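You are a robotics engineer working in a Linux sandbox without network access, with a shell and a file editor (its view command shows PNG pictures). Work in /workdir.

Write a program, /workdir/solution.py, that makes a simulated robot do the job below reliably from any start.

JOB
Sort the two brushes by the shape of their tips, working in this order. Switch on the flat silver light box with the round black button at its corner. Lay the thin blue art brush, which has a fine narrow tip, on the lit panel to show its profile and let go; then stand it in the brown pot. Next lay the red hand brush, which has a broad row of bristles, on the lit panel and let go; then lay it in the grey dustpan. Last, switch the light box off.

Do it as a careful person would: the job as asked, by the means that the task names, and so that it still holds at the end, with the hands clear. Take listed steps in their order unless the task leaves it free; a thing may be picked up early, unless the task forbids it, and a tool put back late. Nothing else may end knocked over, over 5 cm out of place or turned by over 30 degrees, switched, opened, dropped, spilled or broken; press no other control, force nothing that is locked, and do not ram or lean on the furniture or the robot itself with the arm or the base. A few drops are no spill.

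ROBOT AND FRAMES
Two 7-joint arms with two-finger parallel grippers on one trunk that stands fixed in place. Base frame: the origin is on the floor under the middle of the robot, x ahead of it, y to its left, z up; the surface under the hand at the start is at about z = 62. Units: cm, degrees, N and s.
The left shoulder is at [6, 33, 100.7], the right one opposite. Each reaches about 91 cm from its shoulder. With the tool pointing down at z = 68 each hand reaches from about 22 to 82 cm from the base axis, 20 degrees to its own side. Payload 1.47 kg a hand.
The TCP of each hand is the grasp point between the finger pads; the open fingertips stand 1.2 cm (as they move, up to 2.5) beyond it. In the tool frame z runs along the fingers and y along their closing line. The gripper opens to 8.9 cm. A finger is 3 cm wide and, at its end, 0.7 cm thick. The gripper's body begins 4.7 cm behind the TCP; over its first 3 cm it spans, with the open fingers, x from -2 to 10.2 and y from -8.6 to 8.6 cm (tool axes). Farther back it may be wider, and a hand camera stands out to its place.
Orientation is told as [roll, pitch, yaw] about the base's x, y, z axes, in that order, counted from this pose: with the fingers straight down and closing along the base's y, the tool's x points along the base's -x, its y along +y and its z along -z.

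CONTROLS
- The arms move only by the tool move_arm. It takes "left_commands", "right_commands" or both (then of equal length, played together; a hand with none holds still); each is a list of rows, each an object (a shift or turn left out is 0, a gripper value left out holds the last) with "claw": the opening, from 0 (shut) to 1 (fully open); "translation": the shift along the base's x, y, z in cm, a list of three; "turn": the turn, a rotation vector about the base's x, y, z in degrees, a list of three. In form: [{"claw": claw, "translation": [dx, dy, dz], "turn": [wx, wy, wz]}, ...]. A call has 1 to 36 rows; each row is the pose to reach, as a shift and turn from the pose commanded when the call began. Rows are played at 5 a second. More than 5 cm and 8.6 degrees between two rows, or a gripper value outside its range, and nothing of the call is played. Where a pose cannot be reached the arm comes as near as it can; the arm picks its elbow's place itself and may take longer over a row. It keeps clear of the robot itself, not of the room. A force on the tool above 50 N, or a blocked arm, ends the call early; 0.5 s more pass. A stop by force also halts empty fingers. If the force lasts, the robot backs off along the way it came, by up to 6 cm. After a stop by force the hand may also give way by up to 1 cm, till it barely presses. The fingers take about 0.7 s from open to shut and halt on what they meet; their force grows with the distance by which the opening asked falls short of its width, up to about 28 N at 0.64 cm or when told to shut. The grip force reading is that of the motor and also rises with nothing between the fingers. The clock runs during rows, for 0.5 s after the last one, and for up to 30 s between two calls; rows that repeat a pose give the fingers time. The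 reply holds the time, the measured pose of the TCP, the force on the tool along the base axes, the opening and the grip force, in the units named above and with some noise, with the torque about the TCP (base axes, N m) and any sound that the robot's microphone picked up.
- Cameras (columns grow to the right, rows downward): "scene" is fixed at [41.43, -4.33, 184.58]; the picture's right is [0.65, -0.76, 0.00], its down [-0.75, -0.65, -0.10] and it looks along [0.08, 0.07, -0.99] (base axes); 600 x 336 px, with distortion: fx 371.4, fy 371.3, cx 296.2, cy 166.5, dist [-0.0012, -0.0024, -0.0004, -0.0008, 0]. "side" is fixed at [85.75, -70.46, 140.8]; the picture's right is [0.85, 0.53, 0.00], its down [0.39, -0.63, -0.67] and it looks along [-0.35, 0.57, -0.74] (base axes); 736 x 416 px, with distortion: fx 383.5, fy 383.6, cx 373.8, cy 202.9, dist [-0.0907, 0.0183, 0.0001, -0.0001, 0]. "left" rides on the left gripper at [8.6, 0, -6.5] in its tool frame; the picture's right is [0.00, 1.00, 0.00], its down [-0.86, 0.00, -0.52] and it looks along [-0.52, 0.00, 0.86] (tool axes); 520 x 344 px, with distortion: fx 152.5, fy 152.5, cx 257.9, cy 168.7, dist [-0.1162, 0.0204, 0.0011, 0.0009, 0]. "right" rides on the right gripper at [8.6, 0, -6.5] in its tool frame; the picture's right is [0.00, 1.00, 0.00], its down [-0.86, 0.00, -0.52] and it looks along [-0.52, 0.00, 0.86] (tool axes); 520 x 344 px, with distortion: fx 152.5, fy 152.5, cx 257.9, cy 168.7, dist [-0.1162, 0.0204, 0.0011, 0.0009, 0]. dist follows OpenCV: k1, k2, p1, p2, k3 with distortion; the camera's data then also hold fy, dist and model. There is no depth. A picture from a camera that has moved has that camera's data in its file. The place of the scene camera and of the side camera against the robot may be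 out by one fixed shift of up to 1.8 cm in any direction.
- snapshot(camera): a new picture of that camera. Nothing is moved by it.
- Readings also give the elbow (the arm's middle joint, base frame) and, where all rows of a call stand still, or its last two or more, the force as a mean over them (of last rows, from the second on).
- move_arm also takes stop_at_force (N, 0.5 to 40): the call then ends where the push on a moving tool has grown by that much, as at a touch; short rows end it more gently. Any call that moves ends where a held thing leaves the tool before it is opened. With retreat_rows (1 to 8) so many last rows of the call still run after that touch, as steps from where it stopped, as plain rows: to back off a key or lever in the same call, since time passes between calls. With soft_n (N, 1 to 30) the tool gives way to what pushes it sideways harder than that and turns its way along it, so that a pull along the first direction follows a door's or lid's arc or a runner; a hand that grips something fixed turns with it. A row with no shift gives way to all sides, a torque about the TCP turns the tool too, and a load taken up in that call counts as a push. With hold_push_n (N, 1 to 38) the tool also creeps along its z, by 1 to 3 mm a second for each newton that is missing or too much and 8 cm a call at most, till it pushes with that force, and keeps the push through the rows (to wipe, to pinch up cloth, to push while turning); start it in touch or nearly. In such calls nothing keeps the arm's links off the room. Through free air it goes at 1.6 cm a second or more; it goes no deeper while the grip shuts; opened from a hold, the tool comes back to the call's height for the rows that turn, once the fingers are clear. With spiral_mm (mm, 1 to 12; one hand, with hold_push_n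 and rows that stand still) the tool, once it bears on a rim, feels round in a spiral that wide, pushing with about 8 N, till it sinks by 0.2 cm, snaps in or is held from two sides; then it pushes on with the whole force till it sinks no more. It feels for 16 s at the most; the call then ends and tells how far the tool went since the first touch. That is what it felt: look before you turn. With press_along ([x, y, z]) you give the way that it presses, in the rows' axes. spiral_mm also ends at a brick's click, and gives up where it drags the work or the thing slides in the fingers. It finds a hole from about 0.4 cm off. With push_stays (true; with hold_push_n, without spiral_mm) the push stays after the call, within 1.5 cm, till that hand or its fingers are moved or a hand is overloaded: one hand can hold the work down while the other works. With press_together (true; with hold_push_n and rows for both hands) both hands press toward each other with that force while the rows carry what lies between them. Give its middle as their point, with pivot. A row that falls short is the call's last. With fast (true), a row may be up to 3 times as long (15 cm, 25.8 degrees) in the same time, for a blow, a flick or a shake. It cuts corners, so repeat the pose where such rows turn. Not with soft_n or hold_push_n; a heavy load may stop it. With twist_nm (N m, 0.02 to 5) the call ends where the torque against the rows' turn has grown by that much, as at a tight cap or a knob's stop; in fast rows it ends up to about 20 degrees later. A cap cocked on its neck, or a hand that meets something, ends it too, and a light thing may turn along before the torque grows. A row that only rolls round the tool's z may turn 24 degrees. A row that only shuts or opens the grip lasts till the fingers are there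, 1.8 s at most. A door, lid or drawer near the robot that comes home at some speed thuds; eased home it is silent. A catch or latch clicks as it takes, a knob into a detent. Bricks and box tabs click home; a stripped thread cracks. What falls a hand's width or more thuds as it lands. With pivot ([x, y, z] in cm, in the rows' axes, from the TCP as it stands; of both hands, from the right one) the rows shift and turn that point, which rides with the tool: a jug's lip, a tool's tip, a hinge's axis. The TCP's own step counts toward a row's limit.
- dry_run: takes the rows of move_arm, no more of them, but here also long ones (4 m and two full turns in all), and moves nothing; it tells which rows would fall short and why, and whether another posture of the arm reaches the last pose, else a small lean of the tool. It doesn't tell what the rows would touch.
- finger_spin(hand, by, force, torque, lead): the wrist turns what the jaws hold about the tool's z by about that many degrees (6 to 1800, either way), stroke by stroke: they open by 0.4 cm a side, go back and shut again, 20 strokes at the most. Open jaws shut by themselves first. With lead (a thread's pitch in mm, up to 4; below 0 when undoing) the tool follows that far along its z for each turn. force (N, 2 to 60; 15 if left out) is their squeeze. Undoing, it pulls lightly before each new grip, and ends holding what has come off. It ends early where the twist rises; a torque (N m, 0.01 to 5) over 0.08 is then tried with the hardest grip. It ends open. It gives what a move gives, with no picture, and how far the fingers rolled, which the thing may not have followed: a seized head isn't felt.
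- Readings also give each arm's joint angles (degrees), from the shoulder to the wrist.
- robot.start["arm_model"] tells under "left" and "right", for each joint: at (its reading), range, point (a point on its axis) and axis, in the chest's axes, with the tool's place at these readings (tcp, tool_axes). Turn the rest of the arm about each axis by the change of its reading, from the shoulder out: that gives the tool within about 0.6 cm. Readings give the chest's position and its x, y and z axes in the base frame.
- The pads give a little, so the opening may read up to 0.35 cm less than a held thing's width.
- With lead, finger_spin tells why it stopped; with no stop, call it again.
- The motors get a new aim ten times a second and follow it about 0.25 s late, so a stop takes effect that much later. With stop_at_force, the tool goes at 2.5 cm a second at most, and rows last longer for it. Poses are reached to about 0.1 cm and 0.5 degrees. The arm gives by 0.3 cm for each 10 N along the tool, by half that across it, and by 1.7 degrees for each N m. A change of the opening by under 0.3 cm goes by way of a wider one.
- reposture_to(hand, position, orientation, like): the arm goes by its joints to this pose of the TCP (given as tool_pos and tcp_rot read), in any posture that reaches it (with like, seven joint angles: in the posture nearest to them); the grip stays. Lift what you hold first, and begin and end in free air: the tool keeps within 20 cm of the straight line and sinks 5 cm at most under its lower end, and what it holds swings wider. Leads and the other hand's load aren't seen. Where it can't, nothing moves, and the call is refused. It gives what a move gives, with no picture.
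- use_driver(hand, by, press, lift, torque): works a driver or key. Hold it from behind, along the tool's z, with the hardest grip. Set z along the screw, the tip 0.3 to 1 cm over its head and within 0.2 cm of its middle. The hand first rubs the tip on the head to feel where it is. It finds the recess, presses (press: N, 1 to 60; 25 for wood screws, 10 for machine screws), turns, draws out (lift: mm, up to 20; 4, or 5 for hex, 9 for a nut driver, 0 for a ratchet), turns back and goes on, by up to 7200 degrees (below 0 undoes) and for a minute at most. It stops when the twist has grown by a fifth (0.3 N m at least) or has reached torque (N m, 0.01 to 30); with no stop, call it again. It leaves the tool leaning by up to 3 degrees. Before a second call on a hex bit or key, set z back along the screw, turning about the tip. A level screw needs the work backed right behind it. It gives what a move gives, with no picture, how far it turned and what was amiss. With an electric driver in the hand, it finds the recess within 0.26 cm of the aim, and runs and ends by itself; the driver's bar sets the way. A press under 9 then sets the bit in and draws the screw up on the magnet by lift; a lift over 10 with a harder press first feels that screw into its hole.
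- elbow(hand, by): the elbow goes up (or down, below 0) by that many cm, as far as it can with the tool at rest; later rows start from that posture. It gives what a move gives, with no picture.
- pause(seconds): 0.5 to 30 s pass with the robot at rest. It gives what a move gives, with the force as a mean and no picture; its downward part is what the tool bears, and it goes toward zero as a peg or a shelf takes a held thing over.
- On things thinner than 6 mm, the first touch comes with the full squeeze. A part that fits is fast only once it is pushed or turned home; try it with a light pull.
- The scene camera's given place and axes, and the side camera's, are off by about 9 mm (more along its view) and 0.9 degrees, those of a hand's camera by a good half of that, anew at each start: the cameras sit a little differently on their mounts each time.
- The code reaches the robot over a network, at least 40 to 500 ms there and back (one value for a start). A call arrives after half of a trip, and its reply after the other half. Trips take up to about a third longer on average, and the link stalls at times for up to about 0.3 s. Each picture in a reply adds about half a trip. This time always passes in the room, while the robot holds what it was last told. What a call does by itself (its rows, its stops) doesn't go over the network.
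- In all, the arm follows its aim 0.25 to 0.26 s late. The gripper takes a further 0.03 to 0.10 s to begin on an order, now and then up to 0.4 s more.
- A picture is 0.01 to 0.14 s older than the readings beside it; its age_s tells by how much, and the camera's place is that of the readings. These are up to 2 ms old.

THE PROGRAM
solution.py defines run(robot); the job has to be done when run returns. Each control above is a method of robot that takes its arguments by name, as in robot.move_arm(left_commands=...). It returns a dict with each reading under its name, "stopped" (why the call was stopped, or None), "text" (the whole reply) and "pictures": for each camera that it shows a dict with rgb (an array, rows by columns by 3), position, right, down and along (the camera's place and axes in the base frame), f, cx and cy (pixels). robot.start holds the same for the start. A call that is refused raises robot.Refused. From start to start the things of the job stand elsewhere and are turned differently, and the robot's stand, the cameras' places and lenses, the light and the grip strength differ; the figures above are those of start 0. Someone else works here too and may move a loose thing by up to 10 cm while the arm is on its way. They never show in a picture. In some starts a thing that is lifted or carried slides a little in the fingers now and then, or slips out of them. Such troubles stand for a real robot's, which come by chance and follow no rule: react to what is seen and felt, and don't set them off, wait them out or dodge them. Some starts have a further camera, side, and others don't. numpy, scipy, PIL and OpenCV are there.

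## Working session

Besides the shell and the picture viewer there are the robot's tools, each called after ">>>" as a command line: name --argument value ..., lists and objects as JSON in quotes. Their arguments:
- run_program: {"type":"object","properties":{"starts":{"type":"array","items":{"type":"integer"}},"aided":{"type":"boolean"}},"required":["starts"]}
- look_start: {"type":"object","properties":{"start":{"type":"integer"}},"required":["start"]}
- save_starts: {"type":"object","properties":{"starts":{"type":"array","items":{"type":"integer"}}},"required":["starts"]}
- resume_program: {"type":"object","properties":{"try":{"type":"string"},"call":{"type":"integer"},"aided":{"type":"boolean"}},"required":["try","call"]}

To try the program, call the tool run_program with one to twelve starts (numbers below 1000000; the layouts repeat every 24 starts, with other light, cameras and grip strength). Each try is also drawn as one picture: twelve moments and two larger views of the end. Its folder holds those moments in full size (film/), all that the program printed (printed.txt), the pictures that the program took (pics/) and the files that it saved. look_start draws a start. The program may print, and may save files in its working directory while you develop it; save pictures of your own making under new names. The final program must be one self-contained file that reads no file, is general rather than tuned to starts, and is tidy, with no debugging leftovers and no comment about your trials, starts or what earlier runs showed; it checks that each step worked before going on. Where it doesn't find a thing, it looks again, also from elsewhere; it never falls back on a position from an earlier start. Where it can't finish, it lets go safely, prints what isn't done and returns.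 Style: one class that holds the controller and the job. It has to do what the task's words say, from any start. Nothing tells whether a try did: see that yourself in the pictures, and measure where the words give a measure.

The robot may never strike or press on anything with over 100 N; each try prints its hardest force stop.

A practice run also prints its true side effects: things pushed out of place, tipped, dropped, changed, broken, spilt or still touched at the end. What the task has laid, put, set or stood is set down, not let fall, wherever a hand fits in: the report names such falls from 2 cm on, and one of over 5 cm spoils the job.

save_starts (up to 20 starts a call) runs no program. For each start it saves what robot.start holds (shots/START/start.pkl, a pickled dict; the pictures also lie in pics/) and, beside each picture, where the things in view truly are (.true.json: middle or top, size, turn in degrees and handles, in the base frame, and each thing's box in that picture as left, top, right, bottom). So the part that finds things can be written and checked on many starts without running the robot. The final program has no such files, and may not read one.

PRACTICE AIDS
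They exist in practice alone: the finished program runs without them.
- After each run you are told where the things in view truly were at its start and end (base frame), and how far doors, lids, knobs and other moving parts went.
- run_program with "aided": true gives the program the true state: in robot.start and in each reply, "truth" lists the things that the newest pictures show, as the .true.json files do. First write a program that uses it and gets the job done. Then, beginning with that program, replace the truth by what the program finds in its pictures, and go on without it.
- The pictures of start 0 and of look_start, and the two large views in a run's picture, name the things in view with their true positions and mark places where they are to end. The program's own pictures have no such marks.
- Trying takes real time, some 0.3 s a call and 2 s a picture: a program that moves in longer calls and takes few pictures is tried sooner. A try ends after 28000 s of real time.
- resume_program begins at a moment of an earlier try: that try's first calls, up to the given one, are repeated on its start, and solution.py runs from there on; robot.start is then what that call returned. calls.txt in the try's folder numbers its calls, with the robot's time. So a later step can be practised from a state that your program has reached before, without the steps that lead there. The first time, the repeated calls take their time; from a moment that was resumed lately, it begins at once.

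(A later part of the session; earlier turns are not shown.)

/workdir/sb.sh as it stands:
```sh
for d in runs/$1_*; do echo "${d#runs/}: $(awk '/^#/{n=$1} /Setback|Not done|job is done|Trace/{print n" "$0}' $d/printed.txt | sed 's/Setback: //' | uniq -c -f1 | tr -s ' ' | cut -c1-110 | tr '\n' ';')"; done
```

>>> run_program --starts '[8,9,22,4,5,19,32,33,46,2,13,16]' --aided true

```text
start 8: the program ran to its end; ended at 332 s after 124 calls; force stops 0; side effects: none; picture: runs/045_start8/film.png
truly, at the start (base frame, cm): art brush middle [48.5, 20.3, 62.5], turned -52.0 degrees; light box top top [77.9, 10.0, 64.2], turned -90.0 degrees; brush water pot middle [59.4, 37.4, 66.2], turned -174.0 degrees; hand brush middle [48.1, -6.8, 65.9], turned -92.0 degrees; dustpan middle [71.5, -26.9, 65.2], turned -174.0 degrees
truly, at the end (base frame, cm): art brush middle [61.3, 40.6, 71.9], turned 64.0 degrees; light box top top [77.9, 10.0, 64.2], turned -90.0 degrees; brush water pot middle [59.4, 37.4, 66.2], turned -174.0 degrees; hand brush middle [63.1, -26.1, 65.6], turned -44.0 degrees; dustpan middle [71.5, -26.9, 65.2], turned -174.0 degrees; fixative sprayer trigger middle [19.5, -65.7, 98.0], turned to -0.0 degrees (shut 0.0, open 20.0); fixative sprayer middle [21.0, -63.0, 91.2], turned 60.0 degrees; cotton rag middle [43.5, -66.4, 80.3], its own corners [[31.5, -55.3, 80.3], [32.0, -76.9, 80.4], [53.9, -76.6, 80.3], [53.5, -55.1, 80.5]], 100% lying open
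truly, parts that move: top plan chest drawer slides from 0 (shut) to 613 (open) mm: 0 at the start, 0 to 0 on the way, 0 at the end; second plan chest drawer slides from 0 (shut) to 613 (open) mm: 0 at the start, 0 to 0 on the way, 0 at the end; light box power button slides from 0 (shut) to 2 (open) mm: -0 at the start, -0 to 1.3 on the way, -0 at the end; third plan chest drawer slides from 0 (shut) to 613 (open) mm: 0 at the start, 0 to 0 on the way, 0 at the end; fixative sprayer trigger turns from 0 (shut) to 20 (open) degrees: -0 at the start, -0 to -0 on the way, -0 at the end; desk lamp switch slides from 0 (shut) to 2 (open) mm: -0 at the start, -0 to -0 on the way, -0 at the end

start 9: the program ran to its end; ended at 296 s after 108 calls; force stops 0; side effects: none; picture: runs/045_start9/film.png
truly, at the start (base frame, cm): light box power button middle [58.0, -6.5, 64.2], slid to -0.0 (shut 0.0, open 0.2); art brush middle [37.5, 4.2, 62.5], turned 90.0 degrees; light box top top [72.9, 10.0, 64.2], turned -90.0 degrees; brush water pot middle [50.9, 49.8, 66.2], turned 131.0 degrees; hand brush middle [46.0, 3.1, 65.9], turned -90.0 degrees; dustpan middle [81.6, -30.4, 65.2], turned 162.0 degrees; paper blending stump middle [66.0, 43.0, 62.7], turned -90.0 degrees; light box middle [72.0, 10.0, 63.1], turned -90.0 degrees; desk lamp middle [80.5, 40.0, 84.8], turned -65.0 degrees; top plan chest drawer middle [65.5, 7.0, 53.2], slid to 0.0 (shut 0.0, open 61.3)
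truly, at the end (base frame, cm): light box power button middle [58.0, -6.5, 64.2], slid to -0.0 (shut 0.0, open 0.2); art brush middle [50.6, 53.5, 71.9], turned 93.0 degrees; light box top top [72.9, 10.0, 64.2], turned -90.0 degrees; brush water pot middle [50.9, 49.8, 66.2], turned 131.0 degrees; hand brush middle [73.5, -29.3, 64.1], turned 29.0 degrees; dustpan middle [81.7, -30.2, 65.2], turned 162.0 degrees; cotton rag middle [38.5, -66.4, 80.3], its own corners [[26.5, -55.3, 80.3], [27.0, -76.9, 80.4], [48.9, -76.6, 80.3], [48.5, -55.1, 80.5]], 100% lying open
truly, parts that move: light box power button slides from 0 (shut) to 2 (open) mm: -0 at the start, -0 to 1.4 on the way, -0 at the end; top plan chest drawer slides from 0 (shut) to 613 (open) mm: 0 at the start, 0 to 0 on the way, 0 at the end; second plan chest drawer slides from 0 (shut) to 613 (open) mm: 0 at the start, 0 to 0 on the way, 0 at the end; third plan chest drawer slides from 0 (shut) to 613 (open) mm: 0 at the start, 0 to 0 on the way, 0 at the end; fourth plan chest drawer slides from 0 (shut) to 613 (open) mm: 0 at the start, 0 to 0 on the way, 0 at the end; desk lamp switch slides from 0 (shut) to 2 (open) mm: -0 at the start, -0 to -0 on the way, -0 at the end

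start 22: the program ran to its end; ended at 449 s after 173 calls; force stops 0; side effects: hand brush was dropped, not set down; picture: runs/045_start22/film.png
truly, at the start (base frame, cm): light box power button middle [63.0, -11.5, 64.2], slid to -0.0 (shut 0.0, open 0.2); art brush middle [44.6, 10.5, 62.5], turned 84.0 degrees; light box top top [77.9, 5.0, 64.2], turned -90.0 degrees; brush water pot middle [52.5, 38.0, 66.2], turned -135.0 degrees; hand brush middle [51.5, -18.8, 65.9], turned -102.0 degrees; dustpan middle [81.9, -33.8, 65.2], turned -173.0 degrees; cotton rag middle [43.4, -71.4, 80.3], its own corners [[31.5, -60.3, 80.3], [32.0, -81.9, 80.4], [53.9, -81.6, 80.3], [53.5, -60.1, 80.5]], 100% lying open
truly, at the end (base frame, cm): light box power button middle [68.1, -12.6, 64.2], slid to -0.0 (shut 0.0, open 0.2); art brush middle [52.3, 41.7, 71.9], turned 90.0 degrees; light box top top [80.9, 5.6, 64.2], turned -83.0 degrees; brush water pot middle [52.5, 38.0, 66.2], turned -135.0 degrees; hand brush middle [57.6, 7.3, 64.5], turned -109.0 degrees; dustpan middle [82.3, -34.0, 65.2], turned -173.0 degrees
truly, parts that move: light box power button slides from 0 (shut) to 2 (open) mm: -0 at the start, -0 to 1.9 on the way, -0 at the end; top plan chest drawer slides from 0 (shut) to 613 (open) mm: 0 at the start, 0 to 0 on the way, 0 at the end; second plan chest drawer slides from 0 (shut) to 613 (open) mm: 0 at the start, 0 to 0 on the way, 0 at the end; third plan chest drawer slides from 0 (shut) to 613 (open) mm: 0 at the start, 0 to 0 on the way, 0 at the end; desk lamp switch slides from 0 (shut) to 2 (open) mm: -0 at the start, -0 to -0 on the way, -0 at the end

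start 4: the program ran to its end; ended at 630 s after 230 calls; force stops 0; side effects: none; picture: runs/045_start4/film.png
truly, at the start (base frame, cm): art brush middle [47.8, 23.1, 62.5], turned -43.0 degrees; light box top top [77.9, 5.0, 64.2], turned -90.0 degrees; brush water pot middle [53.7, 37.9, 66.2], turned -107.0 degrees; hand brush middle [51.0, -1.9, 65.9], turned -90.0 degrees; dustpan middle [57.0, -34.6, 65.2], turned 16.0 degrees
truly, at the end (base frame, cm): art brush middle [53.4, 41.6, 71.9], turned 95.0 degrees; light box top top [77.9, 5.0, 64.2], turned -90.0 degrees; brush water pot middle [53.7, 37.9, 66.2], turned -107.0 degrees; hand brush middle [65.9, -34.6, 64.1], turned 147.0 degrees; dustpan middle [57.0, -34.6, 65.2], turned 16.0 degrees
truly, parts that move: top plan chest drawer slides from 0 (shut) to 613 (open) mm: 0 at the start, 0 to 0 on the way, 0 at the end; second plan chest drawer slides from 0 (shut) to 613 (open) mm: 0 at the start, 0 to 0 on the way, 0 at the end; light box power button slides from 0 (shut) to 2 (open) mm: -0 at the start, -0 to 1.4 on the way, -0 at the end; third plan chest drawer slides from 0 (shut) to 613 (open) mm: 0 at the start, 0 to 0 on the way, 0 at the end; desk lamp switch slides from 0 (shut) to 2 (open) mm: -0 at the start, -0 to -0 on the way, -0 at the end

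start 5: the program ran to its end; ended at 316 s after 118 calls; force stops 0; side effects: none; picture: runs/045_start5/film.png
truly, at the start (base frame, cm): light box power button middle [58.0, -6.5, 64.2], slid to -0.0 (shut 0.0, open 0.2); art brush middle [39.4, 19.4, 62.5], turned -84.0 degrees; light box top top [72.9, 10.0, 64.2], turned -90.0 degrees; brush water pot middle [42.5, 41.5, 66.2], turned -96.0 degrees; hand brush middle [45.9, -12.1, 65.9], turned 112.0 degrees; dustpan middle [76.8, -31.7, 65.2], turned 174.0 degrees; light box middle [72.0, 10.0, 63.1], turned -90.0 degrees
truly, at the end (base frame, cm): light box power button middle [58.0, -6.5, 64.2], slid to -0.0 (shut 0.0, open 0.2); art brush middle [42.9, 45.2, 71.8], turned 86.0 degrees; light box top top [72.9, 10.0, 64.2], turned -90.0 degrees; brush water pot middle [42.5, 41.5, 66.2], turned -96.0 degrees; hand brush middle [67.3, -33.4, 64.1], turned 42.0 degrees; dustpan middle [76.6, -31.5, 65.2], turned 174.0 degrees; cotton rag middle [38.5, -66.4, 80.3], its own corners [[26.5, -55.3, 80.3], [27.0, -76.9, 80.4], [48.9, -76.6, 80.3], [48.5, -55.1, 80.5]], 100% lying open
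truly, parts that move: light box power button slides from 0 (shut) to 2 (open) mm: -0 at the start, -0 to 1.4 on the way, -0 at the end; top plan chest drawer slides from 0 (shut) to 613 (open) mm: 0 at the start, 0 to 0 on the way, 0 at the end; second plan chest drawer slides from 0 (shut) to 613 (open) mm: 0 at the start, 0 to 0 on the way, 0 at the end; third plan chest drawer slides from 0 (shut) to 613 (open) mm: 0 at the start, 0 to 0 on the way, 0 at the end; desk lamp switch slides from 0 (shut) to 2 (open) mm: -0 at the start, -0 to -0 on the way, -0 at the end; fourth plan chest drawer slides from 0 (shut) to 613 (open) mm: 0 at the start, 0 to 0 on the way, 0 at the end

start 19: the program ran to its end; ended at 441 s after 154 calls; force stops 0; side effects: none; picture: runs/045_start19/film.png
truly, at the start (base frame, cm): light box power button middle [58.0, -11.5, 64.2], slid to -0.0 (shut 0.0, open 0.2); art brush middle [38.4, 9.2, 62.5], turned -85.0 degrees; light box top top [72.9, 5.0, 64.2], turned -90.0 degrees; brush water pot middle [52.1, 45.0, 66.2], turned 29.0 degrees; hand brush middle [46.0, -1.9, 65.9], turned -90.0 degrees; dustpan middle [78.8, -34.6, 65.2], turned 166.0 degrees; light box middle [72.0, 5.0, 63.1], turned -90.0 degrees; paper blending stump middle [66.0, 38.0, 62.7], turned -90.0 degrees; desk lamp middle [80.5, 35.0, 84.8], turned -65.0 degrees; top plan chest drawer middle [65.5, 2.0, 53.2], slid to 0.0 (shut 0.0, open 61.3)
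truly, at the end (base frame, cm): light box power button middle [58.0, -11.5, 64.2], slid to -0.0 (shut 0.0, open 0.2); art brush middle [53.0, 48.6, 71.9], turned 72.0 degrees; light box top top [72.9, 5.0, 64.2], turned -90.0 degrees; brush water pot middle [52.1, 45.0, 66.2], turned 29.0 degrees; hand brush middle [70.5, -35.7, 64.2], turned 46.0 degrees; dustpan middle [78.8, -34.6, 65.2], turned 166.0 degrees
truly, parts that move: light box power button slides from 0 (shut) to 2 (open) mm: -0 at the start, -0 to 1.4 on the way, -0 at the end; top plan chest drawer slides from 0 (shut) to 613 (open) mm: 0 at the start, 0 to 0 on the way, 0 at the end; second plan chest drawer slides from 0 (shut) to 613 (open) mm: 0 at the start, 0 to 0 on the way, 0 at the end; third plan chest drawer slides from 0 (shut) to 613 (open) mm: 0 at the start, 0 to 0 on the way, 0 at the end; desk lamp switch slides from 0 (shut) to 2 (open) mm: -0 at the start, -0 to -0 on the way, -0 at the end; fixative sprayer trigger turns from 0 (shut) to 20 (open) degrees: -0 at the start, -0 to -0 on the way, -0 at the end

start 32: the program ran to its end; ended at 368 s after 141 calls; force stops 0; side effects: none; picture: runs/045_start32/film.png
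truly, at the start (base frame, cm): light box power button middle [63.0, -6.5, 64.2], slid to -0.0 (shut 0.0, open 0.2); art brush middle [48.5, 20.3, 62.5], turned -52.0 degrees; light box top top [77.9, 10.0, 64.2], turned -90.0 degrees; brush water pot middle [59.4, 37.4, 66.2], turned -174.0 degrees; hand brush middle [48.1, -6.8, 65.9], turned -92.0 degrees; dustpan middle [71.5, -26.9, 65.2], turned -174.0 degrees; light box middle [77.0, 10.0, 63.1], turned -90.0 degrees
truly, at the end (base frame, cm): light box power button middle [63.0, -6.5, 64.2], slid to -0.0 (shut 0.0, open 0.2); art brush middle [61.6, 40.4, 71.9], turned 51.0 degrees; light box top top [77.9, 10.0, 64.2], turned -90.0 degrees; brush water pot middle [59.4, 37.4, 66.2], turned -174.0 degrees; hand brush middle [64.7, -27.6, 65.6], turned -44.0 degrees; dustpan middle [71.5, -27.0, 65.2], turned -174.0 degrees; fixative sprayer middle [21.0, -63.0, 91.2], turned 60.0 degrees; cotton rag middle [43.5, -66.4, 80.3], its own corners [[31.5, -55.3, 80.3], [32.0, -76.9, 80.4], [53.9, -76.6, 80.3], [53.5, -55.1, 80.5]], 100% lying open
truly, parts that move: light box power button slides from 0 (shut) to 2 (open) mm: -0 at the start, -0 to 1.3 on the way, -0 at the end; top plan chest drawer slides from 0 (shut) to 613 (open) mm: 0 at the start, 0 to 0 on the way, 0 at the end; second plan chest drawer slides from 0 (shut) to 613 (open) mm: 0 at the start, 0 to 0 on the way, 0 at the end; third plan chest drawer slides from 0 (shut) to 613 (open) mm: 0 at the start, 0 to 0 on the way, 0 at the end; desk lamp switch slides from 0 (shut) to 2 (open) mm: -0 at the start, -0 to -0 on the way, -0 at the end

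start 33: the program ran to its end; ended at 322 s after 122 calls; force stops 0; side effects: none; picture: runs/045_start33/film.png
truly, at the start (base frame, cm): light box power button middle [58.0, -6.5, 64.2], slid to -0.0 (shut 0.0, open 0.2); art brush middle [37.5, 4.2, 62.5], turned 90.0 degrees; light box top top [72.9, 10.0, 64.2], turned -90.0 degrees; brush water pot middle [50.9, 49.8, 66.2], turned 131.0 degrees; hand brush middle [46.0, 3.1, 65.9], turned -90.0 degrees; dustpan middle [81.6, -30.4, 65.2], turned 162.0 degrees; light box middle [72.0, 10.0, 63.1], turned -90.0 degrees; paper blending stump middle [66.0, 43.0, 62.7], turned -90.0 degrees; top plan chest drawer middle [65.5, 7.0, 53.2], slid to 0.0 (shut 0.0, open 61.3)
truly, at the end (base frame, cm): light box power button middle [58.0, -6.5, 64.2], slid to -0.0 (shut 0.0, open 0.2); art brush middle [51.3, 53.5, 71.9], turned 85.0 degrees; light box top top [72.9, 10.0, 64.2], turned -90.0 degrees; brush water pot middle [50.9, 49.8, 66.2], turned 131.0 degrees; hand brush middle [72.5, -30.9, 64.2], turned 41.0 degrees; dustpan middle [81.6, -30.4, 65.2], turned 162.0 degrees
truly, parts that move: light box power button slides from 0 (shut) to 2 (open) mm: -0 at the start, -0 to 1.4 on the way, -0 at the end; top plan chest drawer slides from 0 (shut) to 613 (open) mm: 0 at the start, 0 to 0 on the way, 0 at the end; second plan chest drawer slides from 0 (shut) to 613 (open) mm: 0 at the start, 0 to 0 on the way, 0 at the end; third plan chest drawer slides from 0 (shut) to 613 (open) mm: 0 at the start, 0 to 0 on the way, 0 at the end; fourth plan chest drawer slides from 0 (shut) to 613 (open) mm: 0 at the start, 0 to 0 on the way, 0 at the end; desk lamp switch slides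 from 0 (shut) to 2 (open) mm: -0 at the start, -0 to -0 on the way, -0 at the end

start 46: the program ran to its end; ended at 289 s after 114 calls; force stops 0; side effects: none; picture: runs/045_start46/film.png
truly, at the start (base frame, cm): light box power button middle [63.0, -11.5, 64.2], slid to -0.0 (shut 0.0, open 0.2); art brush middle [44.6, 10.5, 62.5], turned 84.0 degrees; light box top top [77.9, 5.0, 64.2], turned -90.0 degrees; brush water pot middle [52.5, 38.0, 66.2], turned -135.0 degrees; hand brush middle [51.5, -18.8, 65.9], turned -102.0 degrees; dustpan middle [81.9, -33.8, 65.2], turned -173.0 degrees; light box middle [77.0, 5.0, 63.1], turned -90.0 degrees
truly, at the end (base frame, cm): light box power button middle [63.0, -11.5, 64.2], slid to -0.0 (shut 0.0, open 0.2); art brush middle [52.0, 41.7, 71.8], turned 98.0 degrees; light box top top [77.9, 5.0, 64.2], turned -90.0 degrees; brush water pot middle [52.5, 38.0, 66.2], turned -135.0 degrees; hand brush middle [72.6, -31.1, 64.2], turned -53.0 degrees; dustpan middle [81.9, -33.8, 65.2], turned -173.0 degrees
truly, parts that move: light box power button slides from 0 (shut) to 2 (open) mm: -0 at the start, -0 to 1.3 on the way, -0 at the end; top plan chest drawer slides from 0 (shut) to 613 (open) mm: 0 at the start, 0 to 0 on the way, 0 at the end; second plan chest drawer slides from 0 (shut) to 613 (open) mm: 0 at the start, 0 to 0 on the way, 0 at the end; third plan chest drawer slides from 0 (shut) to 613 (open) mm: 0 at the start, 0 to 0 on the way, 0 at the end; desk lamp switch slides from 0 (shut) to 2 (open) mm: -0 at the start, -0 to -0 on the way, -0 at the end

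start 2: the program ran to its end; ended at 320 s after 124 calls; force stops 0; side effects: none; picture: runs/045_start2/film.png
truly, at the start (base frame, cm): light box power button middle [63.0, -16.5, 64.2], slid to -0.0 (shut 0.0, open 0.2); art brush middle [51.3, 19.8, 62.5], turned 71.0 degrees; light box top top [77.9, 0.0, 64.2], turned -90.0 degrees; brush water pot middle [57.9, 43.4, 66.2], turned 119.0 degrees; hand brush middle [51.0, -6.9, 65.9], turned -90.0 degrees; dustpan middle [60.9, -41.8, 65.2], turned -7.0 degrees; paper blending stump middle [71.0, 33.0, 62.7], turned -90.0 degrees; desk lamp middle [85.5, 30.0, 84.8], turned -65.0 degrees; light box middle [77.0, 0.0, 63.1], turned -90.0 degrees
truly, at the end (base frame, cm): light box power button middle [63.0, -16.5, 64.2], slid to -0.0 (shut 0.0, open 0.2); art brush middle [59.3, 46.9, 71.8], turned 68.0 degrees; light box top top [77.9, 0.0, 64.2], turned -90.0 degrees; brush water pot middle [57.9, 43.4, 66.2], turned 119.0 degrees; hand brush middle [69.8, -40.3, 65.6], turned -137.0 degrees; dustpan middle [60.9, -41.8, 65.2], turned -7.0 degrees
truly, parts that move: light box power button slides from 0 (shut) to 2 (open) mm: -0 at the start, -0 to 1.3 on the way, -0 at the end; top plan chest drawer slides from 0 (shut) to 613 (open) mm: 0 at the start, 0 to 0 on the way, 0 at the end; second plan chest drawer slides from 0 (shut) to 613 (open) mm: 0 at the start, 0 to 0 on the way, 0 at the end; third plan chest drawer slides from 0 (shut) to 613 (open) mm: 0 at the start, 0 to 0 on the way, 0 at the end; desk lamp switch slides from 0 (shut) to 2 (open) mm: -0 at the start, -0 to -0 on the way, -0 at the end

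start 13: the program ran to its end; ended at 386 s after 141 calls; force stops 0; side effects: none; picture: runs/045_start13/film.png
truly, at the start (base frame, cm): light box power button middle [53.0, -11.5, 64.2], slid to -0.0 (shut 0.0, open 0.2); art brush middle [34.3, 25.5, 62.5], turned -89.0 degrees; light box top top [67.9, 5.0, 64.2], turned -90.0 degrees; brush water pot middle [47.0, 44.7, 66.2], turned 112.0 degrees; hand brush middle [45.5, -0.1, 65.9], turned -81.0 degrees; dustpan middle [53.7, -31.9, 65.2], turned 4.0 degrees; paper blending stump middle [61.0, 38.0, 62.7], turned -90.0 degrees; desk lamp middle [75.5, 35.0, 84.8], turned -65.0 degrees; light box middle [67.0, 5.0, 63.1], turned -90.0 degrees
truly, at the end (base frame, cm): light box power button middle [53.0, -11.5, 64.2], slid to -0.0 (shut 0.0, open 0.2); art brush middle [47.8, 48.3, 71.9], turned 81.0 degrees; light box top top [67.9, 5.0, 64.2], turned -90.0 degrees; brush water pot middle [47.0, 44.7, 66.2], turned 112.0 degrees; hand brush middle [61.3, -30.2, 65.6], turned -127.0 degrees; dustpan middle [53.7, -31.9, 65.2], turned 4.0 degrees
truly, parts that move: light box power button slides from 0 (shut) to 2 (open) mm: -0 at the start, -0 to 1.3 on the way, -0 at the end; top plan chest drawer slides from 0 (shut) to 613 (open) mm: 0 at the start, 0 to 0 on the way, 0 at the end; second plan chest drawer slides from 0 (shut) to 613 (open) mm: 0 at the start, 0 to 0 on the way, 0 at the end; desk lamp switch slides from 0 (shut) to 2 (open) mm: -0 at the start, -0 to -0 on the way, -0 at the end

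start 16: the program ran to its end; ended at 318 s after 115 calls; force stops 0; side effects: none; picture: runs/045_start16/film.png
truly, at the start (base frame, cm): light box power button middle [53.0, -16.5, 64.2], slid to -0.0 (shut 0.0, open 0.2); art brush middle [35.8, 24.6, 62.5], turned -121.0 degrees; light box top top [67.9, 0.0, 64.2], turned -90.0 degrees; brush water pot middle [48.4, 38.0, 66.2], turned 19.0 degrees; hand brush middle [37.7, -4.0, 65.9], turned -99.0 degrees; dustpan middle [59.2, -37.0, 65.2], turned 0.0 degrees; paper blending stump middle [61.0, 33.0, 62.7], turned -90.0 degrees; desk lamp middle [75.5, 30.0, 84.8], turned -65.0 degrees; light box middle [67.0, 0.0, 63.1], turned -90.0 degrees; desk lamp switch middle [84.0, 28.8, 64.2], slid to -0.0 (shut 0.0, open 0.2)
truly, at the end (base frame, cm): light box power button middle [53.0, -16.5, 64.2], slid to -0.0 (shut 0.0, open 0.2); art brush middle [49.7, 41.5, 71.8], turned 71.0 degrees; light box top top [67.9, 0.0, 64.2], turned -90.0 degrees; brush water pot middle [48.4, 38.0, 66.2], turned 19.0 degrees; hand brush middle [67.9, -36.0, 65.6], turned -131.0 degrees; dustpan middle [59.2, -37.0, 65.2], turned 0.0 degrees
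truly, parts that move: light box power button slides from 0 (shut) to 2 (open) mm: -0 at the start, -0 to 1.4 on the way, -0 at the end; desk lamp switch slides from 0 (shut) to 2 (open) mm: -0 at the start, -0 to -0 on the way, -0 at the end; top plan chest drawer slides from 0 (shut) to 613 (open) mm: 0 at the start, 0 to 0 on the way, 0 at the end; second plan chest drawer slides from 0 (shut) to 613 (open) mm: 0 at the start, 0 to 0 on the way, 0 at the end
```

```bash
cd /workdir && bash sb.sh 045; awk '/SLIP/{f=1} f' runs/045_start22/printed.txt | grep -v '^   pot\|^   dustpan: False' | cut -c1-190 | head -150
```

```text
045_start13:  1 #66 the hand brush is not in the fingers; 1 #82 the hand brush is no longer where it was; 1 #119 the hand brush is not in the fingers; 1 #141 The job is done.;
045_start16:  1 #60 the hand brush is not in the fingers; 1 #68 the hand brush is not between the fingers; 1 #92 the hand brush is not in the fingers; 1 #115 The job is done.;
045_start19:  3 #71 the hand brush is not in the fingers; 1 #94 the right arm fell short; 1 #119 the hand brush is not in the fingers; 1 #145 the light box did not switch; 1 #154 The job is done.;
045_start2:  2 #63 the hand brush is not in the fingers; 1 #124 The job is done.;
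045_start22:  7 #66 the hand brush is not in the fingers; 1 #131 the fingers have missed the hand brush; 2 #140 the hand brush is not in the fingers; 1 #157 the button was not found; 1 #165 the light box did not switch; 1 #173 Not done: lay the hand brush on the lit panel; lay the hand brush in the dustpan;
045_start32:  1 #61 the hand brush is not in the fingers; 1 #72 the hand brush is not between the fingers; 1 #100 the hand brush is not in the fingers; 2 #114 no way to bring the hand brush to the light box; 1 #131 the light box did not switch; 1 #141 The job is done.;
045_start33:  3 #57 the hand brush is not in the fingers; 1 #122 The job is done.;
045_start4:  5 #62 the hand brush is not in the fingers; 1 #136 the hand brush was taken by its end; 2 #151 the hand brush was not seen to lie still; 1 #179 the hand brush is not in the fingers; 1 #196 the hand brush was not seen to lie still; 1 #230 The job is done.;
045_start46:  2 #60 the hand brush is not in the fingers; 1 #114 The job is done.;
045_start5:  2 #61 the hand brush is not in the fingers; 1 #118 The job is done.;
045_start8:  1 #69 the hand brush is not in the fingers; 1 #78 the hand brush is no longer where it was; 1 #102 the hand brush is not in the fingers; 1 #124 The job is done.;
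045_start9:  2 #57 the hand brush is not in the fingers; 1 #108 The job is done.;
SLIP at [  60.5   -8.3   74.2 -226.6  -29.8] edge 17.4 pot [52.8 37. ] w 0.02
Setback: the hand brush is not in the fingers
#67 move r t181 p[65.05, -6.01, 83.87] r[-0.1, -0.1, 149.8] F[0.7, 0.5, -0.2] w8.89 q[11, 44, 19, 77, -15, 62, 63] 
#68 snap right
   hand brush: True [ 53.4 -10.9  62.  298.6] brush on its right d1.0 sc [(0.6, 1.0), 0, (0.54, 1.0), (0.79, 1.0)] err [1.4 0.9] 1 tilt 90
   plan_grasp ['hand brush', 'light box'] -> (np.float64(10.454168355285061), 'right', array([  3.1,   0. ,   4.9, 180. , -42. ]), 0)  (2.2s)
#69 elbo r t187 p[65.07, -6.03, 83.9] r[-0.1, -0.1, 149.8] F[1.6, 1.2, -0.3] w8.89 q[22, 43, 4, 77, -3, 60, 56] 
#70 move r t191 p[50.99, -6.55, 75.74] r[-0.2, 41.9, 118.5] F[0.7, -0.4, 0.1] w8.89 q[51, 38, -7, 105, -43, 59, 136] 
#71 snap right
   hand brush: True [ 53.3 -11.4  62.  297.7] brush on its right d0.7 sc [(0.64, 0.81), 0, (0.68, 1.0), (1.0, 1.0)] err [1.3 0.4] -0 tilt 90
#72 move r t195 p[52.02, -8.85, 73.47] r[-0.1, 42.0, 118.0] F[0.1, 0.1, -0.5] w8.89 q[49, 40, -8, 106, -44, 55, 138] 
#73 move r t200 p[54.79, -14.27, 66.8] r[-0.1, 41.9, 117.6] F[0.0, -0.4, -0.1] w8.89 q[45, 49, -12, 106, -49, 45, 140] 
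#74 snap right
   between_fingers ['right', 'hand brush'] -> True  (0.0s)
#75 move r t202 p[54.75, -14.14, 67.39] r[-0.1, 42.0, 117.4] F[-6.5, -1.5, 8.6] w1.97 q[45, 48, -12, 106, -48, 46, 140] stopped in row 2 (right hand): the held thing left the tool; the comma
#76 move r t205 p[54.93, -14.09, 71.65] r[-0.7, 41.7, 116.8] F[1.2, 0.9, -3.4] w1.63 q[46, 42, -12, 108, -47, 48, 137] 
Setback: the hand brush is not in the fingers
#77 move r t208 p[55.77, -14.59, 89.27] r[-0.5, -0.2, 119.9] F[-0.6, -0.1, 0.0] w8.86 q[16, 16, 4, 110, -1, 54, 81] 
#78 snap right
   hand brush: True [ 56.2 -10.5  62.  296.4] brush on its right d1.1 sc [(0.65, 1.0), (0.72, 1.0), (0.64, 0.9), (0.99, 1.0)] err [1.4 0.3] -1 tilt 104
   plan_grasp ['hand brush', 'light box'] -> (np.float64(11.241378179891448), 'right', array([  3.5,   0. ,   5. , 180. , -30. ]), 0)  (1.8s)
#79 move r t215 p[55.22, -8.13, 77.58] r[-0.6, 29.8, 116.2] F[-0.2, -0.6, -0.1] w8.86 q[38, 35, -1, 104, -37, 53, 126] 
#80 snap right
   hand brush: True [ 56.1 -10.5  62.  295.8] brush on its right d0.7 sc [(0.63, 0.9), (0.69, 1.0), (0.7, 1.0), (1.0, 1.0)] err [1.3 0.3] -1 tilt 104
#81 move r t219 p[55.77, -9.47, 75.07] r[-0.5, 29.8, 115.2] F[-0.4, -0.9, 0.3] w8.86 q[37, 38, -2, 104, -38, 50, 127] 
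#82 move r t224 p[57.81, -13.58, 67.33] r[-0.5, 29.8, 115.2] F[0.9, -0.4, -0.7] w8.86 q[33, 48, -4, 102, -43, 41, 130] 
#83 snap right
   between_fingers ['right', 'hand brush'] -> True  (0.0s)
#84 move r t226 p[58.14, -13.3, 68.19] r[-1.5, 29.9, 114.6] F[-1.8, 0.7, 13.9] w4.83 q[33, 47, -4, 102, -43, 41, 130] 
#85 move r t227 p[58.35, -13.19, 69.85] r[-0.7, 29.6, 113.8] F[0.8, 0.0, -0.4] w0.01 q[33, 45, -4, 101, -40, 44, 128] stopped in row 4 (right hand): the held thing left the tool; the command
Setback: the hand brush is not in the fingers
#86 move r t231 p[58.89, -13.56, 84.02] r[-0.1, 0.0, 120.2] F[0.2, -0.7, 0.2] w8.9 q[12, 26, 9, 104, -5, 50, 83] 
#87 snap right
   hand brush: True [ 56.4 -10.8  62.  295.6] brush on its right d0.9 sc [(0.63, 1.0), (0.68, 1.0), (0.64, 0.87), (1.0, 1.0)] err [1.3 0.3] -0 tilt 101
   plan_grasp ['hand brush', 'light box'] -> (np.float64(11.249912883445795), 'right', array([  3.5,   0. ,   5. , 180. , -30. ]), 0)  (1.7s)
#88 move r t237 p[55.2, -8.53, 77.2] r[0.1, 30.0, 115.8] F[-0.5, -1.0, -1.0] w8.9 q[39, 36, -4, 104, -35, 53, 125] 
#89 snap right
   hand brush: True [ 56.4 -10.8  62.  295.1] brush on its right d0.7 sc [(0.63, 0.89), (0.69, 1.0), (0.68, 1.0), (1.0, 1.0)] err [1.3 0.3] -1 tilt 101
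#90 move r t241 p[55.81, -9.96, 74.67] r[0.1, 30.0, 115.3] F[-0.9, 0.9, 1.4] w8.9 q[38, 38, -5, 104, -36, 50, 126] 
#91 move r t246 p[57.79, -14.04, 66.8] r[0.1, 30.0, 115.3] F[-0.5, 0.5, 0.7] w8.9 q[35, 48, -7, 102, -41, 40, 129] 
#92 snap right
   between_fingers ['right', 'hand brush'] -> True  (0.0s)
#93 move r t248 p[58.11, -13.78, 67.51] r[-0.6, 30.1, 114.7] F[0.4, -0.7, 8.6] w5.41 q[35, 48, -7, 102, -40, 41, 129] 
#94 move r t250 p[57.85, -13.8, 69.92] r[-0.3, 30.2, 114.6] F[1.3, 0.4, -0.2] w0.01 q[35, 44, -6, 103, -39, 43, 127] stopped in row 5 (right hand): the held thing left the tool; the commande
Setback: the hand brush is not in the fingers
#95 move r t253 p[58.31, -14.11, 83.9] r[0.0, -0.2, 120.1] F[-0.4, 0.7, -0.7] w8.85 q[14, 25, 6, 106, -3, 49, 82] 
#96 snap right
   hand brush: True [ 55.8 -11.1  62.  297.1] brush on its right d0.9 sc [(0.64, 1.0), (0.68, 1.0), (0.64, 0.87), (1.0, 1.0)] err [1.3 0.3] 0 tilt 98
   plan_grasp ['hand brush', 'light box'] -> (np.float64(11.24990025178987), 'right', array([  3.5,   0. ,   5. , 180. , -30. ]), 0)  (1.5s)
#97 move r t259 p[54.47, -8.85, 77.08] r[0.3, 29.9, 117.2] F[-0.2, 0.3, -0.4] w8.85 q[39, 34, -4, 106, -36, 51, 125] 
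#98 snap right
   hand brush: True [ 55.7 -11.   62.  296.9] brush on its right d0.7 sc [(0.63, 0.88), (0.68, 1.0), (0.68, 1.0), (1.0, 1.0)] err [1.2 0.4] -0 tilt 98
#99 move r t263 p[55.19, -10.12, 74.64] r[0.2, 29.8, 117.2] F[1.4, -0.2, 0.5] w8.85 q[38, 37, -4, 106, -37, 48, 126] 
#100 move r t268 p[57.24, -14.06, 66.86] r[0.3, 29.9, 117.2] F[0.0, -0.1, -0.3] w8.85 q[35, 47, -7, 104, -42, 39, 128] 
#101 snap right
   between_fingers ['right', 'hand brush'] -> True  (0.0s)
#102 move r t270 p[57.32, -13.96, 67.39] r[-0.3, 29.8, 116.4] F[-3.3, -1.4, 9.9] w5.21 q[35, 47, -7, 104, -42, 39, 129] 
#103 move r t272 p[57.14, -13.91, 69.1] r[-0.2, 29.6, 116.2] F[1.9, -1.1, 0.5] w0.02 q[35, 44, -6, 105, -41, 40, 128] stopped in row 5 (right hand): the held thing left the tool; the command
Setback: the hand brush is not in the fingers
#104 move r t275 p[57.44, -14.27, 83.76] r[0.4, -0.1, 120.4] F[-0.7, -0.2, 0.2] w8.9 q[14, 24, 6, 108, -3, 49, 82] 
#105 snap right
   hand brush: True [ 57.8 -10.8  62.  276.4] brush on its right d0.9 sc [(0.6, 1.0), 0, (0.63, 1.0), (1.0, 1.0)] err [1.4 0.1] 0 tilt 90
   plan_grasp ['hand brush', 'light box'] -> (np.float64(11.384285720196647), 'right', array([  3.5,   0. ,   5. , 180. , -30. ]), 0)  (1.8s)
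#106 move r t282 p[57.34, -8.28, 77.16] r[0.5, 29.6, 96.7] F[0.3, 0.0, -0.5] w8.9 q[40, 45, -7, 87, -23, 66, 131] 
#107 snap right
   hand brush: True [ 57.7 -10.8  62.  276.4] brush on its right d0.7 sc [(0.62, 0.9), (0.69, 1.0), (0.68, 1.0), (1.0, 1.0)] err [1.3 0.1] 0 tilt 90
#108 move r t286 p[57.43, -9.82, 74.57] r[0.5, 29.6, 96.7] F[-0.5, 0.0, -0.9] w8.9 q[39, 46, -7, 89, -24, 62, 131] 
#109 move r t291 p[57.93, -14.36, 66.73] r[0.5, 29.7, 96.7] F[0.8, -0.4, 0.2] w8.9 q[35, 53, -8, 92, -27, 51, 133] 
#110 snap right
   between_fingers ['right', 'hand brush'] -> True  (0.0s)
#111 move r t293 p[57.61, -14.07, 67.41] r[0.8, 29.7, 97.0] F[-15.0, -1.3, 18.9] w2.71 q[36, 52, -8, 93, -27, 52, 133] 
#112 move r t295 p[57.42, -14.07, 71.2] r[0.3, 29.3, 97.3] F[-1.2, 0.3, -3.0] w1.64 q[36, 46, -8, 96, -26, 53, 132] 
Setback: the hand brush is not in the fingers
#113 move r t298 p[56.76, -14.67, 83.85] r[0.1, -0.2, 90.1] F[0.3, 1.3, 1.1] w8.84 q[18, 22, 2, 110, -1, 48, 110] 
#114 snap right
   hand brush: True [ 59.4 -10.7  62.  275.2] brush on its right d0.9 sc [(0.65, 1.0), (0.7, 1.0), (0.65, 0.87), (1.0, 1.0)] err [1.3 0.1] 0 tilt 90
   plan_grasp ['hand brush', 'light box'] -> (np.float64(11.374741822446644), 'right', array([  3.5,   0. ,   5. , 180. , -30. ]), 0)  (1.7s)
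#115 move r t304 p[58.97, -8.19, 77.11] r[0.5, 29.7, 95.7] F[0.2, -0.5, -0.5] w8.84 q[38, 48, -6, 81, -23, 68, 130] 
#116 snap right
   hand brush: True [ 59.4 -10.7  62.  275.2] brush on its right d0.7 sc [(0.63, 0.89), (0.69, 1.0), (0.68, 1.0), (1.0, 1.0)] err [1.3 0.1] 0 tilt 90
#117 move r t309 p[59.07, -9.72, 74.59] r[0.5, 29.6, 95.6] F[0.1, -0.3, 0.1] w8.84 q[37, 49, -6, 84, -24, 64, 131] 
#118 move r t314 p[59.46, -14.13, 66.64] r[0.5, 29.6, 95.6] F[0.5, 0.5, -0.6] w8.84 q[34, 55, -7, 87, -27, 54, 133] 
#119 snap right
   between_fingers ['right', 'hand brush'] -> True  (0.0s)
#120 move r t316 p[59.65, -13.87, 67.55] r[-0.1, 29.6, 95.3] F[-3.5, 0.5, 14.0] w4.45 q[34, 54, -7, 87, -27, 54, 133] 
#121 move r t317 p[59.02, -13.69, 68.5] r[1.2, 29.6, 95.6] F[-4.4, -0.9, 12.6] w0.03 q[34, 53, -6, 88, -26, 56, 132] stopped in row 3 (right hand): the held thing left the tool; the commande
Setback: the hand brush is not in the fingers
#122 move r t320 p[58.54, -14.43, 83.27] r[0.2, 0.0, 90.2] F[0.1, 0.1, 1.0] w8.84 q[19, 26, 1, 106, 0, 49, 110] 
#123 snap right
   hand brush: True [ 60.3 -10.6  62.  273.6] brush on its right d0.9 sc [(0.65, 1.0), (0.69, 1.0), (0.64, 0.84), (1.0, 1.0)] err [1.3 0. ] 1 tilt 90
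   plan_grasp ['hand brush', 'light box'] -> (np.float64(11.377883142932273), 'right', array([  3.5,   0. ,   5. , 180. , -30. ]), 0)  (1.9s)
#124 move r t327 p[59.95, -8.3, 76.56] r[0.2, 29.9, 93.7] F[0.5, 0.3, -0.9] w8.84 q[39, 51, -8, 78, -21, 69, 130] 
#125 snap right
   hand brush: True [ 60.3 -10.6  62.  273.5] brush on its right d0.7 sc [(0.64, 0.86), (0.7, 1.0), (0.68, 1.0), (1.0, 1.0)] err [1.3 0. ] 1 tilt 90
#126 move r t331 p[60.22, -9.56, 74.78] r[0.1, 29.9, 93.7] F[-0.2, 0.9, 1.1] w8.84 q[38, 52, -8, 79, -21, 66, 130] 
#127 move r t336 p[60.48, -14.03, 66.97] r[0.2, 29.9, 93.7] F[-0.4, 0.4, -0.6] w8.84 q[35, 57, -9, 84, -24, 56, 132] 
#128 snap right
   between_fingers ['right', 'hand brush'] -> True  (0.0s)
#129 move r t338 p[60.26, -13.75, 68.36] r[1.2, 30.0, 94.3] F[-7.6, -1.7, 13.7] w0.01 q[35, 56, -8, 84, -23, 58, 131] stopped in row 2 (right hand): the held thing left the tool; the command
#130 move r t341 p[60.34, -13.78, 68.33] r[1.2, 30.2, 94.3] F[0.2, -0.3, 0.0] w8.87 q[35, 56, -8, 83, -23, 58, 131] 
#131 move r t343 p[59.78, -7.62, 79.49] r[0.7, 30.3, 94.6] F[-0.6, -0.2, 0.6] w8.87 q[40, 48, -8, 76, -21, 73, 129] 
Setback: the fingers have missed the hand brush
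#132 move r t346 p[59.98, -14.31, 84.0] r[-0.1, -0.2, 90.2] F[-0.2, 0.1, 0.0] w8.87 q[19, 27, 0, 102, 0, 50, 109] 
#133 snap right
   hand brush: True [ 58.8 -10.4  62.  279.9] brush on its right d0.9 sc [(0.65, 1.0), (0.69, 1.0), (0.64, 0.85), (1.0, 1.0)] err [1.3 0.2] -0 tilt 90
   plan_grasp ['hand brush', 'light box'] -> (np.float64(11.402677344721788), 'right', array([  3.1,   0. ,   4.9, 180. , -42. ]), 0)  (1.8s)
#134 move r t352 p[57.87, -5.44, 75.84] r[-0.1, 41.7, 100.1] F[0.6, -0.3, 0.8] w8.87 q[48, 56, -10, 73, -28, 76, 133] 
#135 snap right
   dustpan: True [ 82.8 -33.9  62.  188.6]  d1.5 sc [(0.92, 1.0)] err [ 0.5 -0. ] 2 tilt 0
   hand brush: True [ 58.9 -10.5  62.  279.5] brush on its right d0.7 sc [(0.62, 0.81), (0.67, 1.0), (0.68, 1.0), (0.99, 1.0)] err [1.4 0.1] -1 tilt 90
#136 move r t357 p[58.25, -7.58, 73.66] r[-0.1, 41.6, 99.6] F[-0.5, 0.0, 0.0] w8.87 q[46, 57, -11, 76, -28, 72, 133] 
#137 move r t362 p[59.34, -13.56, 66.89] r[-0.1, 41.7, 99.6] F[-0.2, -0.2, 0.9] w8.87 q[41, 60, -11, 82, -32, 62, 136] 
#138 snap right
   between_fingers ['right', 'hand brush'] -> True  (0.0s)
#139 move r t364 p[59.37, -13.4, 67.45] r[0.0, 42.0, 99.5] F[-5.9, -2.4, 6.6] w1.88 q[42, 60, -11, 81, -32, 63, 136] stopped in row 2 (right hand): the held thing left the tool; the commande
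#140 move r t366 p[59.53, -13.22, 71.87] r[-0.4, 41.8, 99.4] F[0.6, 0.0, -2.3] w1.65 q[42, 54, -12, 84, -32, 65, 134] 
Setback: the hand brush is not in the fingers
#141 move r t369 p[59.22, -14.0, 84.44] r[-0.3, -0.1, 90.1] F[0.2, 0.3, 0.8] w8.86 q[18, 26, 1, 104, -1, 50, 110] 
#142 snap right
   hand brush: True [ 60.6  -9.6  62.  277.8] brush on its right d0.9 sc [(0.65, 1.0), (0.7, 1.0), (0.65, 0.81), (0.9, 1.0)] err [0.8 0.8] -2 tilt 98
   plan_grasp ['hand brush', 'light box'] -> (np.float64(11.42679467599009), 'right', array([  3.1,   0. ,   4.9, 180. , -42. ]), 0)  (1.8s)
#143 move r t376 p[60.08, -4.5, 76.25] r[-0.2, 41.7, 98.1] F[0.6, 0.0, -0.4] w8.86 q[46, 63, -9, 60, -27, 82, 131] 
#144 snap right
   dustpan: True [ 82.8 -34.1  62.  189. ]  d1.5 sc [(0.89, 1.0)] err [ 0.5 -0.1] 2 tilt 0
   hand brush: True [ 61.4 -12.   62.  276.9] brush on its right d0.7 sc [(0.65, 0.85), (0.7, 1.0), (0.68, 1.0), (0.85, 1.0)] err [ 1.6 -1.6] -3 tilt 98
   plan_grasp ['hand brush', 'light box'] -> (np.float64(11.457036115426284), 'right', array([  3.1,   0. ,   4.9, 180. , -42. ]), 0)  (2.1s)
#145 move r t382 p[60.97, -6.92, 76.23] r[-0.2, 41.7, 97.0] F[0.3, -0.3, -0.1] w8.86 q[44, 61, -10, 63, -27, 80, 131] 
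#146 snap right
   dustpan: True [ 82.9 -34.1  62.  188.5]  d1.4 sc [(0.87, 1.0)] err [ 0.6 -0.1] 2 tilt 0
   hand brush: True [ 61.1  -9.3  64.2 279. ] brush on its right d0.9 sc [(0.67, 0.79), (0.68, 1.0), (0.68, 0.97), (0.88, 0.88)] err [1.3 1.1] -1 tilt 98
   plan_grasp ['hand brush', 'light box'] -> (np.float64(8.938744770873914), 'right', array([  3.1,   0. ,   3.1, 180. , -42. ]), 0)  (2.2s)
#147 move r t389 p[60.5, -4.18, 76.56] r[-0.2, 41.7, 99.3] F[-0.1, -0.4, -0.2] w8.86 q[46, 63, -10, 59, -27, 82, 130] 
#148 snap right
   dustpan: True [ 82.9 -34.2  62.  188.6]  d1.5 sc [(0.87, 1.0)] err [ 0.6 -0.2] 2 tilt 0
   hand brush: True [ 61.3 -11.7  62.  277.4] brush on its right d0.7 sc [(0.65, 0.85), (0.7, 1.0), (0.68, 1.0), (0.87, 1.0)] err [ 1.5 -1.3] -3 tilt 98
   plan_grasp ['hand brush', 'light box'] -> (np.float64(11.452503069617698), 'right', array([  3.1,   0. ,   4.9, 180. , -42. ]), 0)  (2.0s)
#149 move r t395 p[60.95, -6.65, 76.3] r[-0.2, 41.7, 97.8] F[-0.9, -0.3, 0.4] w8.86 q[44, 61, -10, 63, -27, 80, 130] 
#150 snap right
   dustpan: True [ 82.7 -34.   62.  188.9]  d1.4 sc [(0.88, 1.0)] err [0.4 0. ] 2 tilt 0
   hand brush: True [ 61.1 -10.6  62.  279. ] brush on its right d0.8 sc [(0.64, 0.8), (0.7, 0.99), (0.65, 0.97), (0.97, 0.97)] err [ 1.3 -0.2] -1 tilt 98
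#151 move r t399 p[60.82, -7.47, 74.03] r[-0.2, 41.6, 98.9] F[-0.1, -1.2, -0.4] w8.86 q[43, 61, -9, 67, -29, 76, 132] 
#152 move r t405 p[61.78, -13.48, 67.3] r[-0.2, 41.6, 98.9] F[0.4, 1.1, -0.3] w8.86 q[39, 64, -11, 74, -31, 65, 133] 
#153 snap right
   between_fingers ['right', 'hand brush'] -> True  (0.0s)
#154 move r t407 p[61.42, -13.43, 67.63] r[0.7, 42.1, 99.6] F[-10.9, -1.3, 11.7] w1.92 q[40, 64, -11, 74, -31, 66, 133] 
#155 move r t409 p[61.66, -13.25, 71.93] r[-0.7, 41.9, 99.3] F[-0.2, 0.0, -3.1] w1.72 q[40, 57, -11, 78, -32, 66, 132] 
Setback: the hand brush is not in the fingers
#156 move r t412 p[62.81, -11.21, 85.1] r[-0.4, -0.1, 60.0] F[-0.5, 0.0, -2.5] w1.72 q[24, 33, -3, 91, 2, 56, 140] 
#157 snap right
Setback: the button was not found
```

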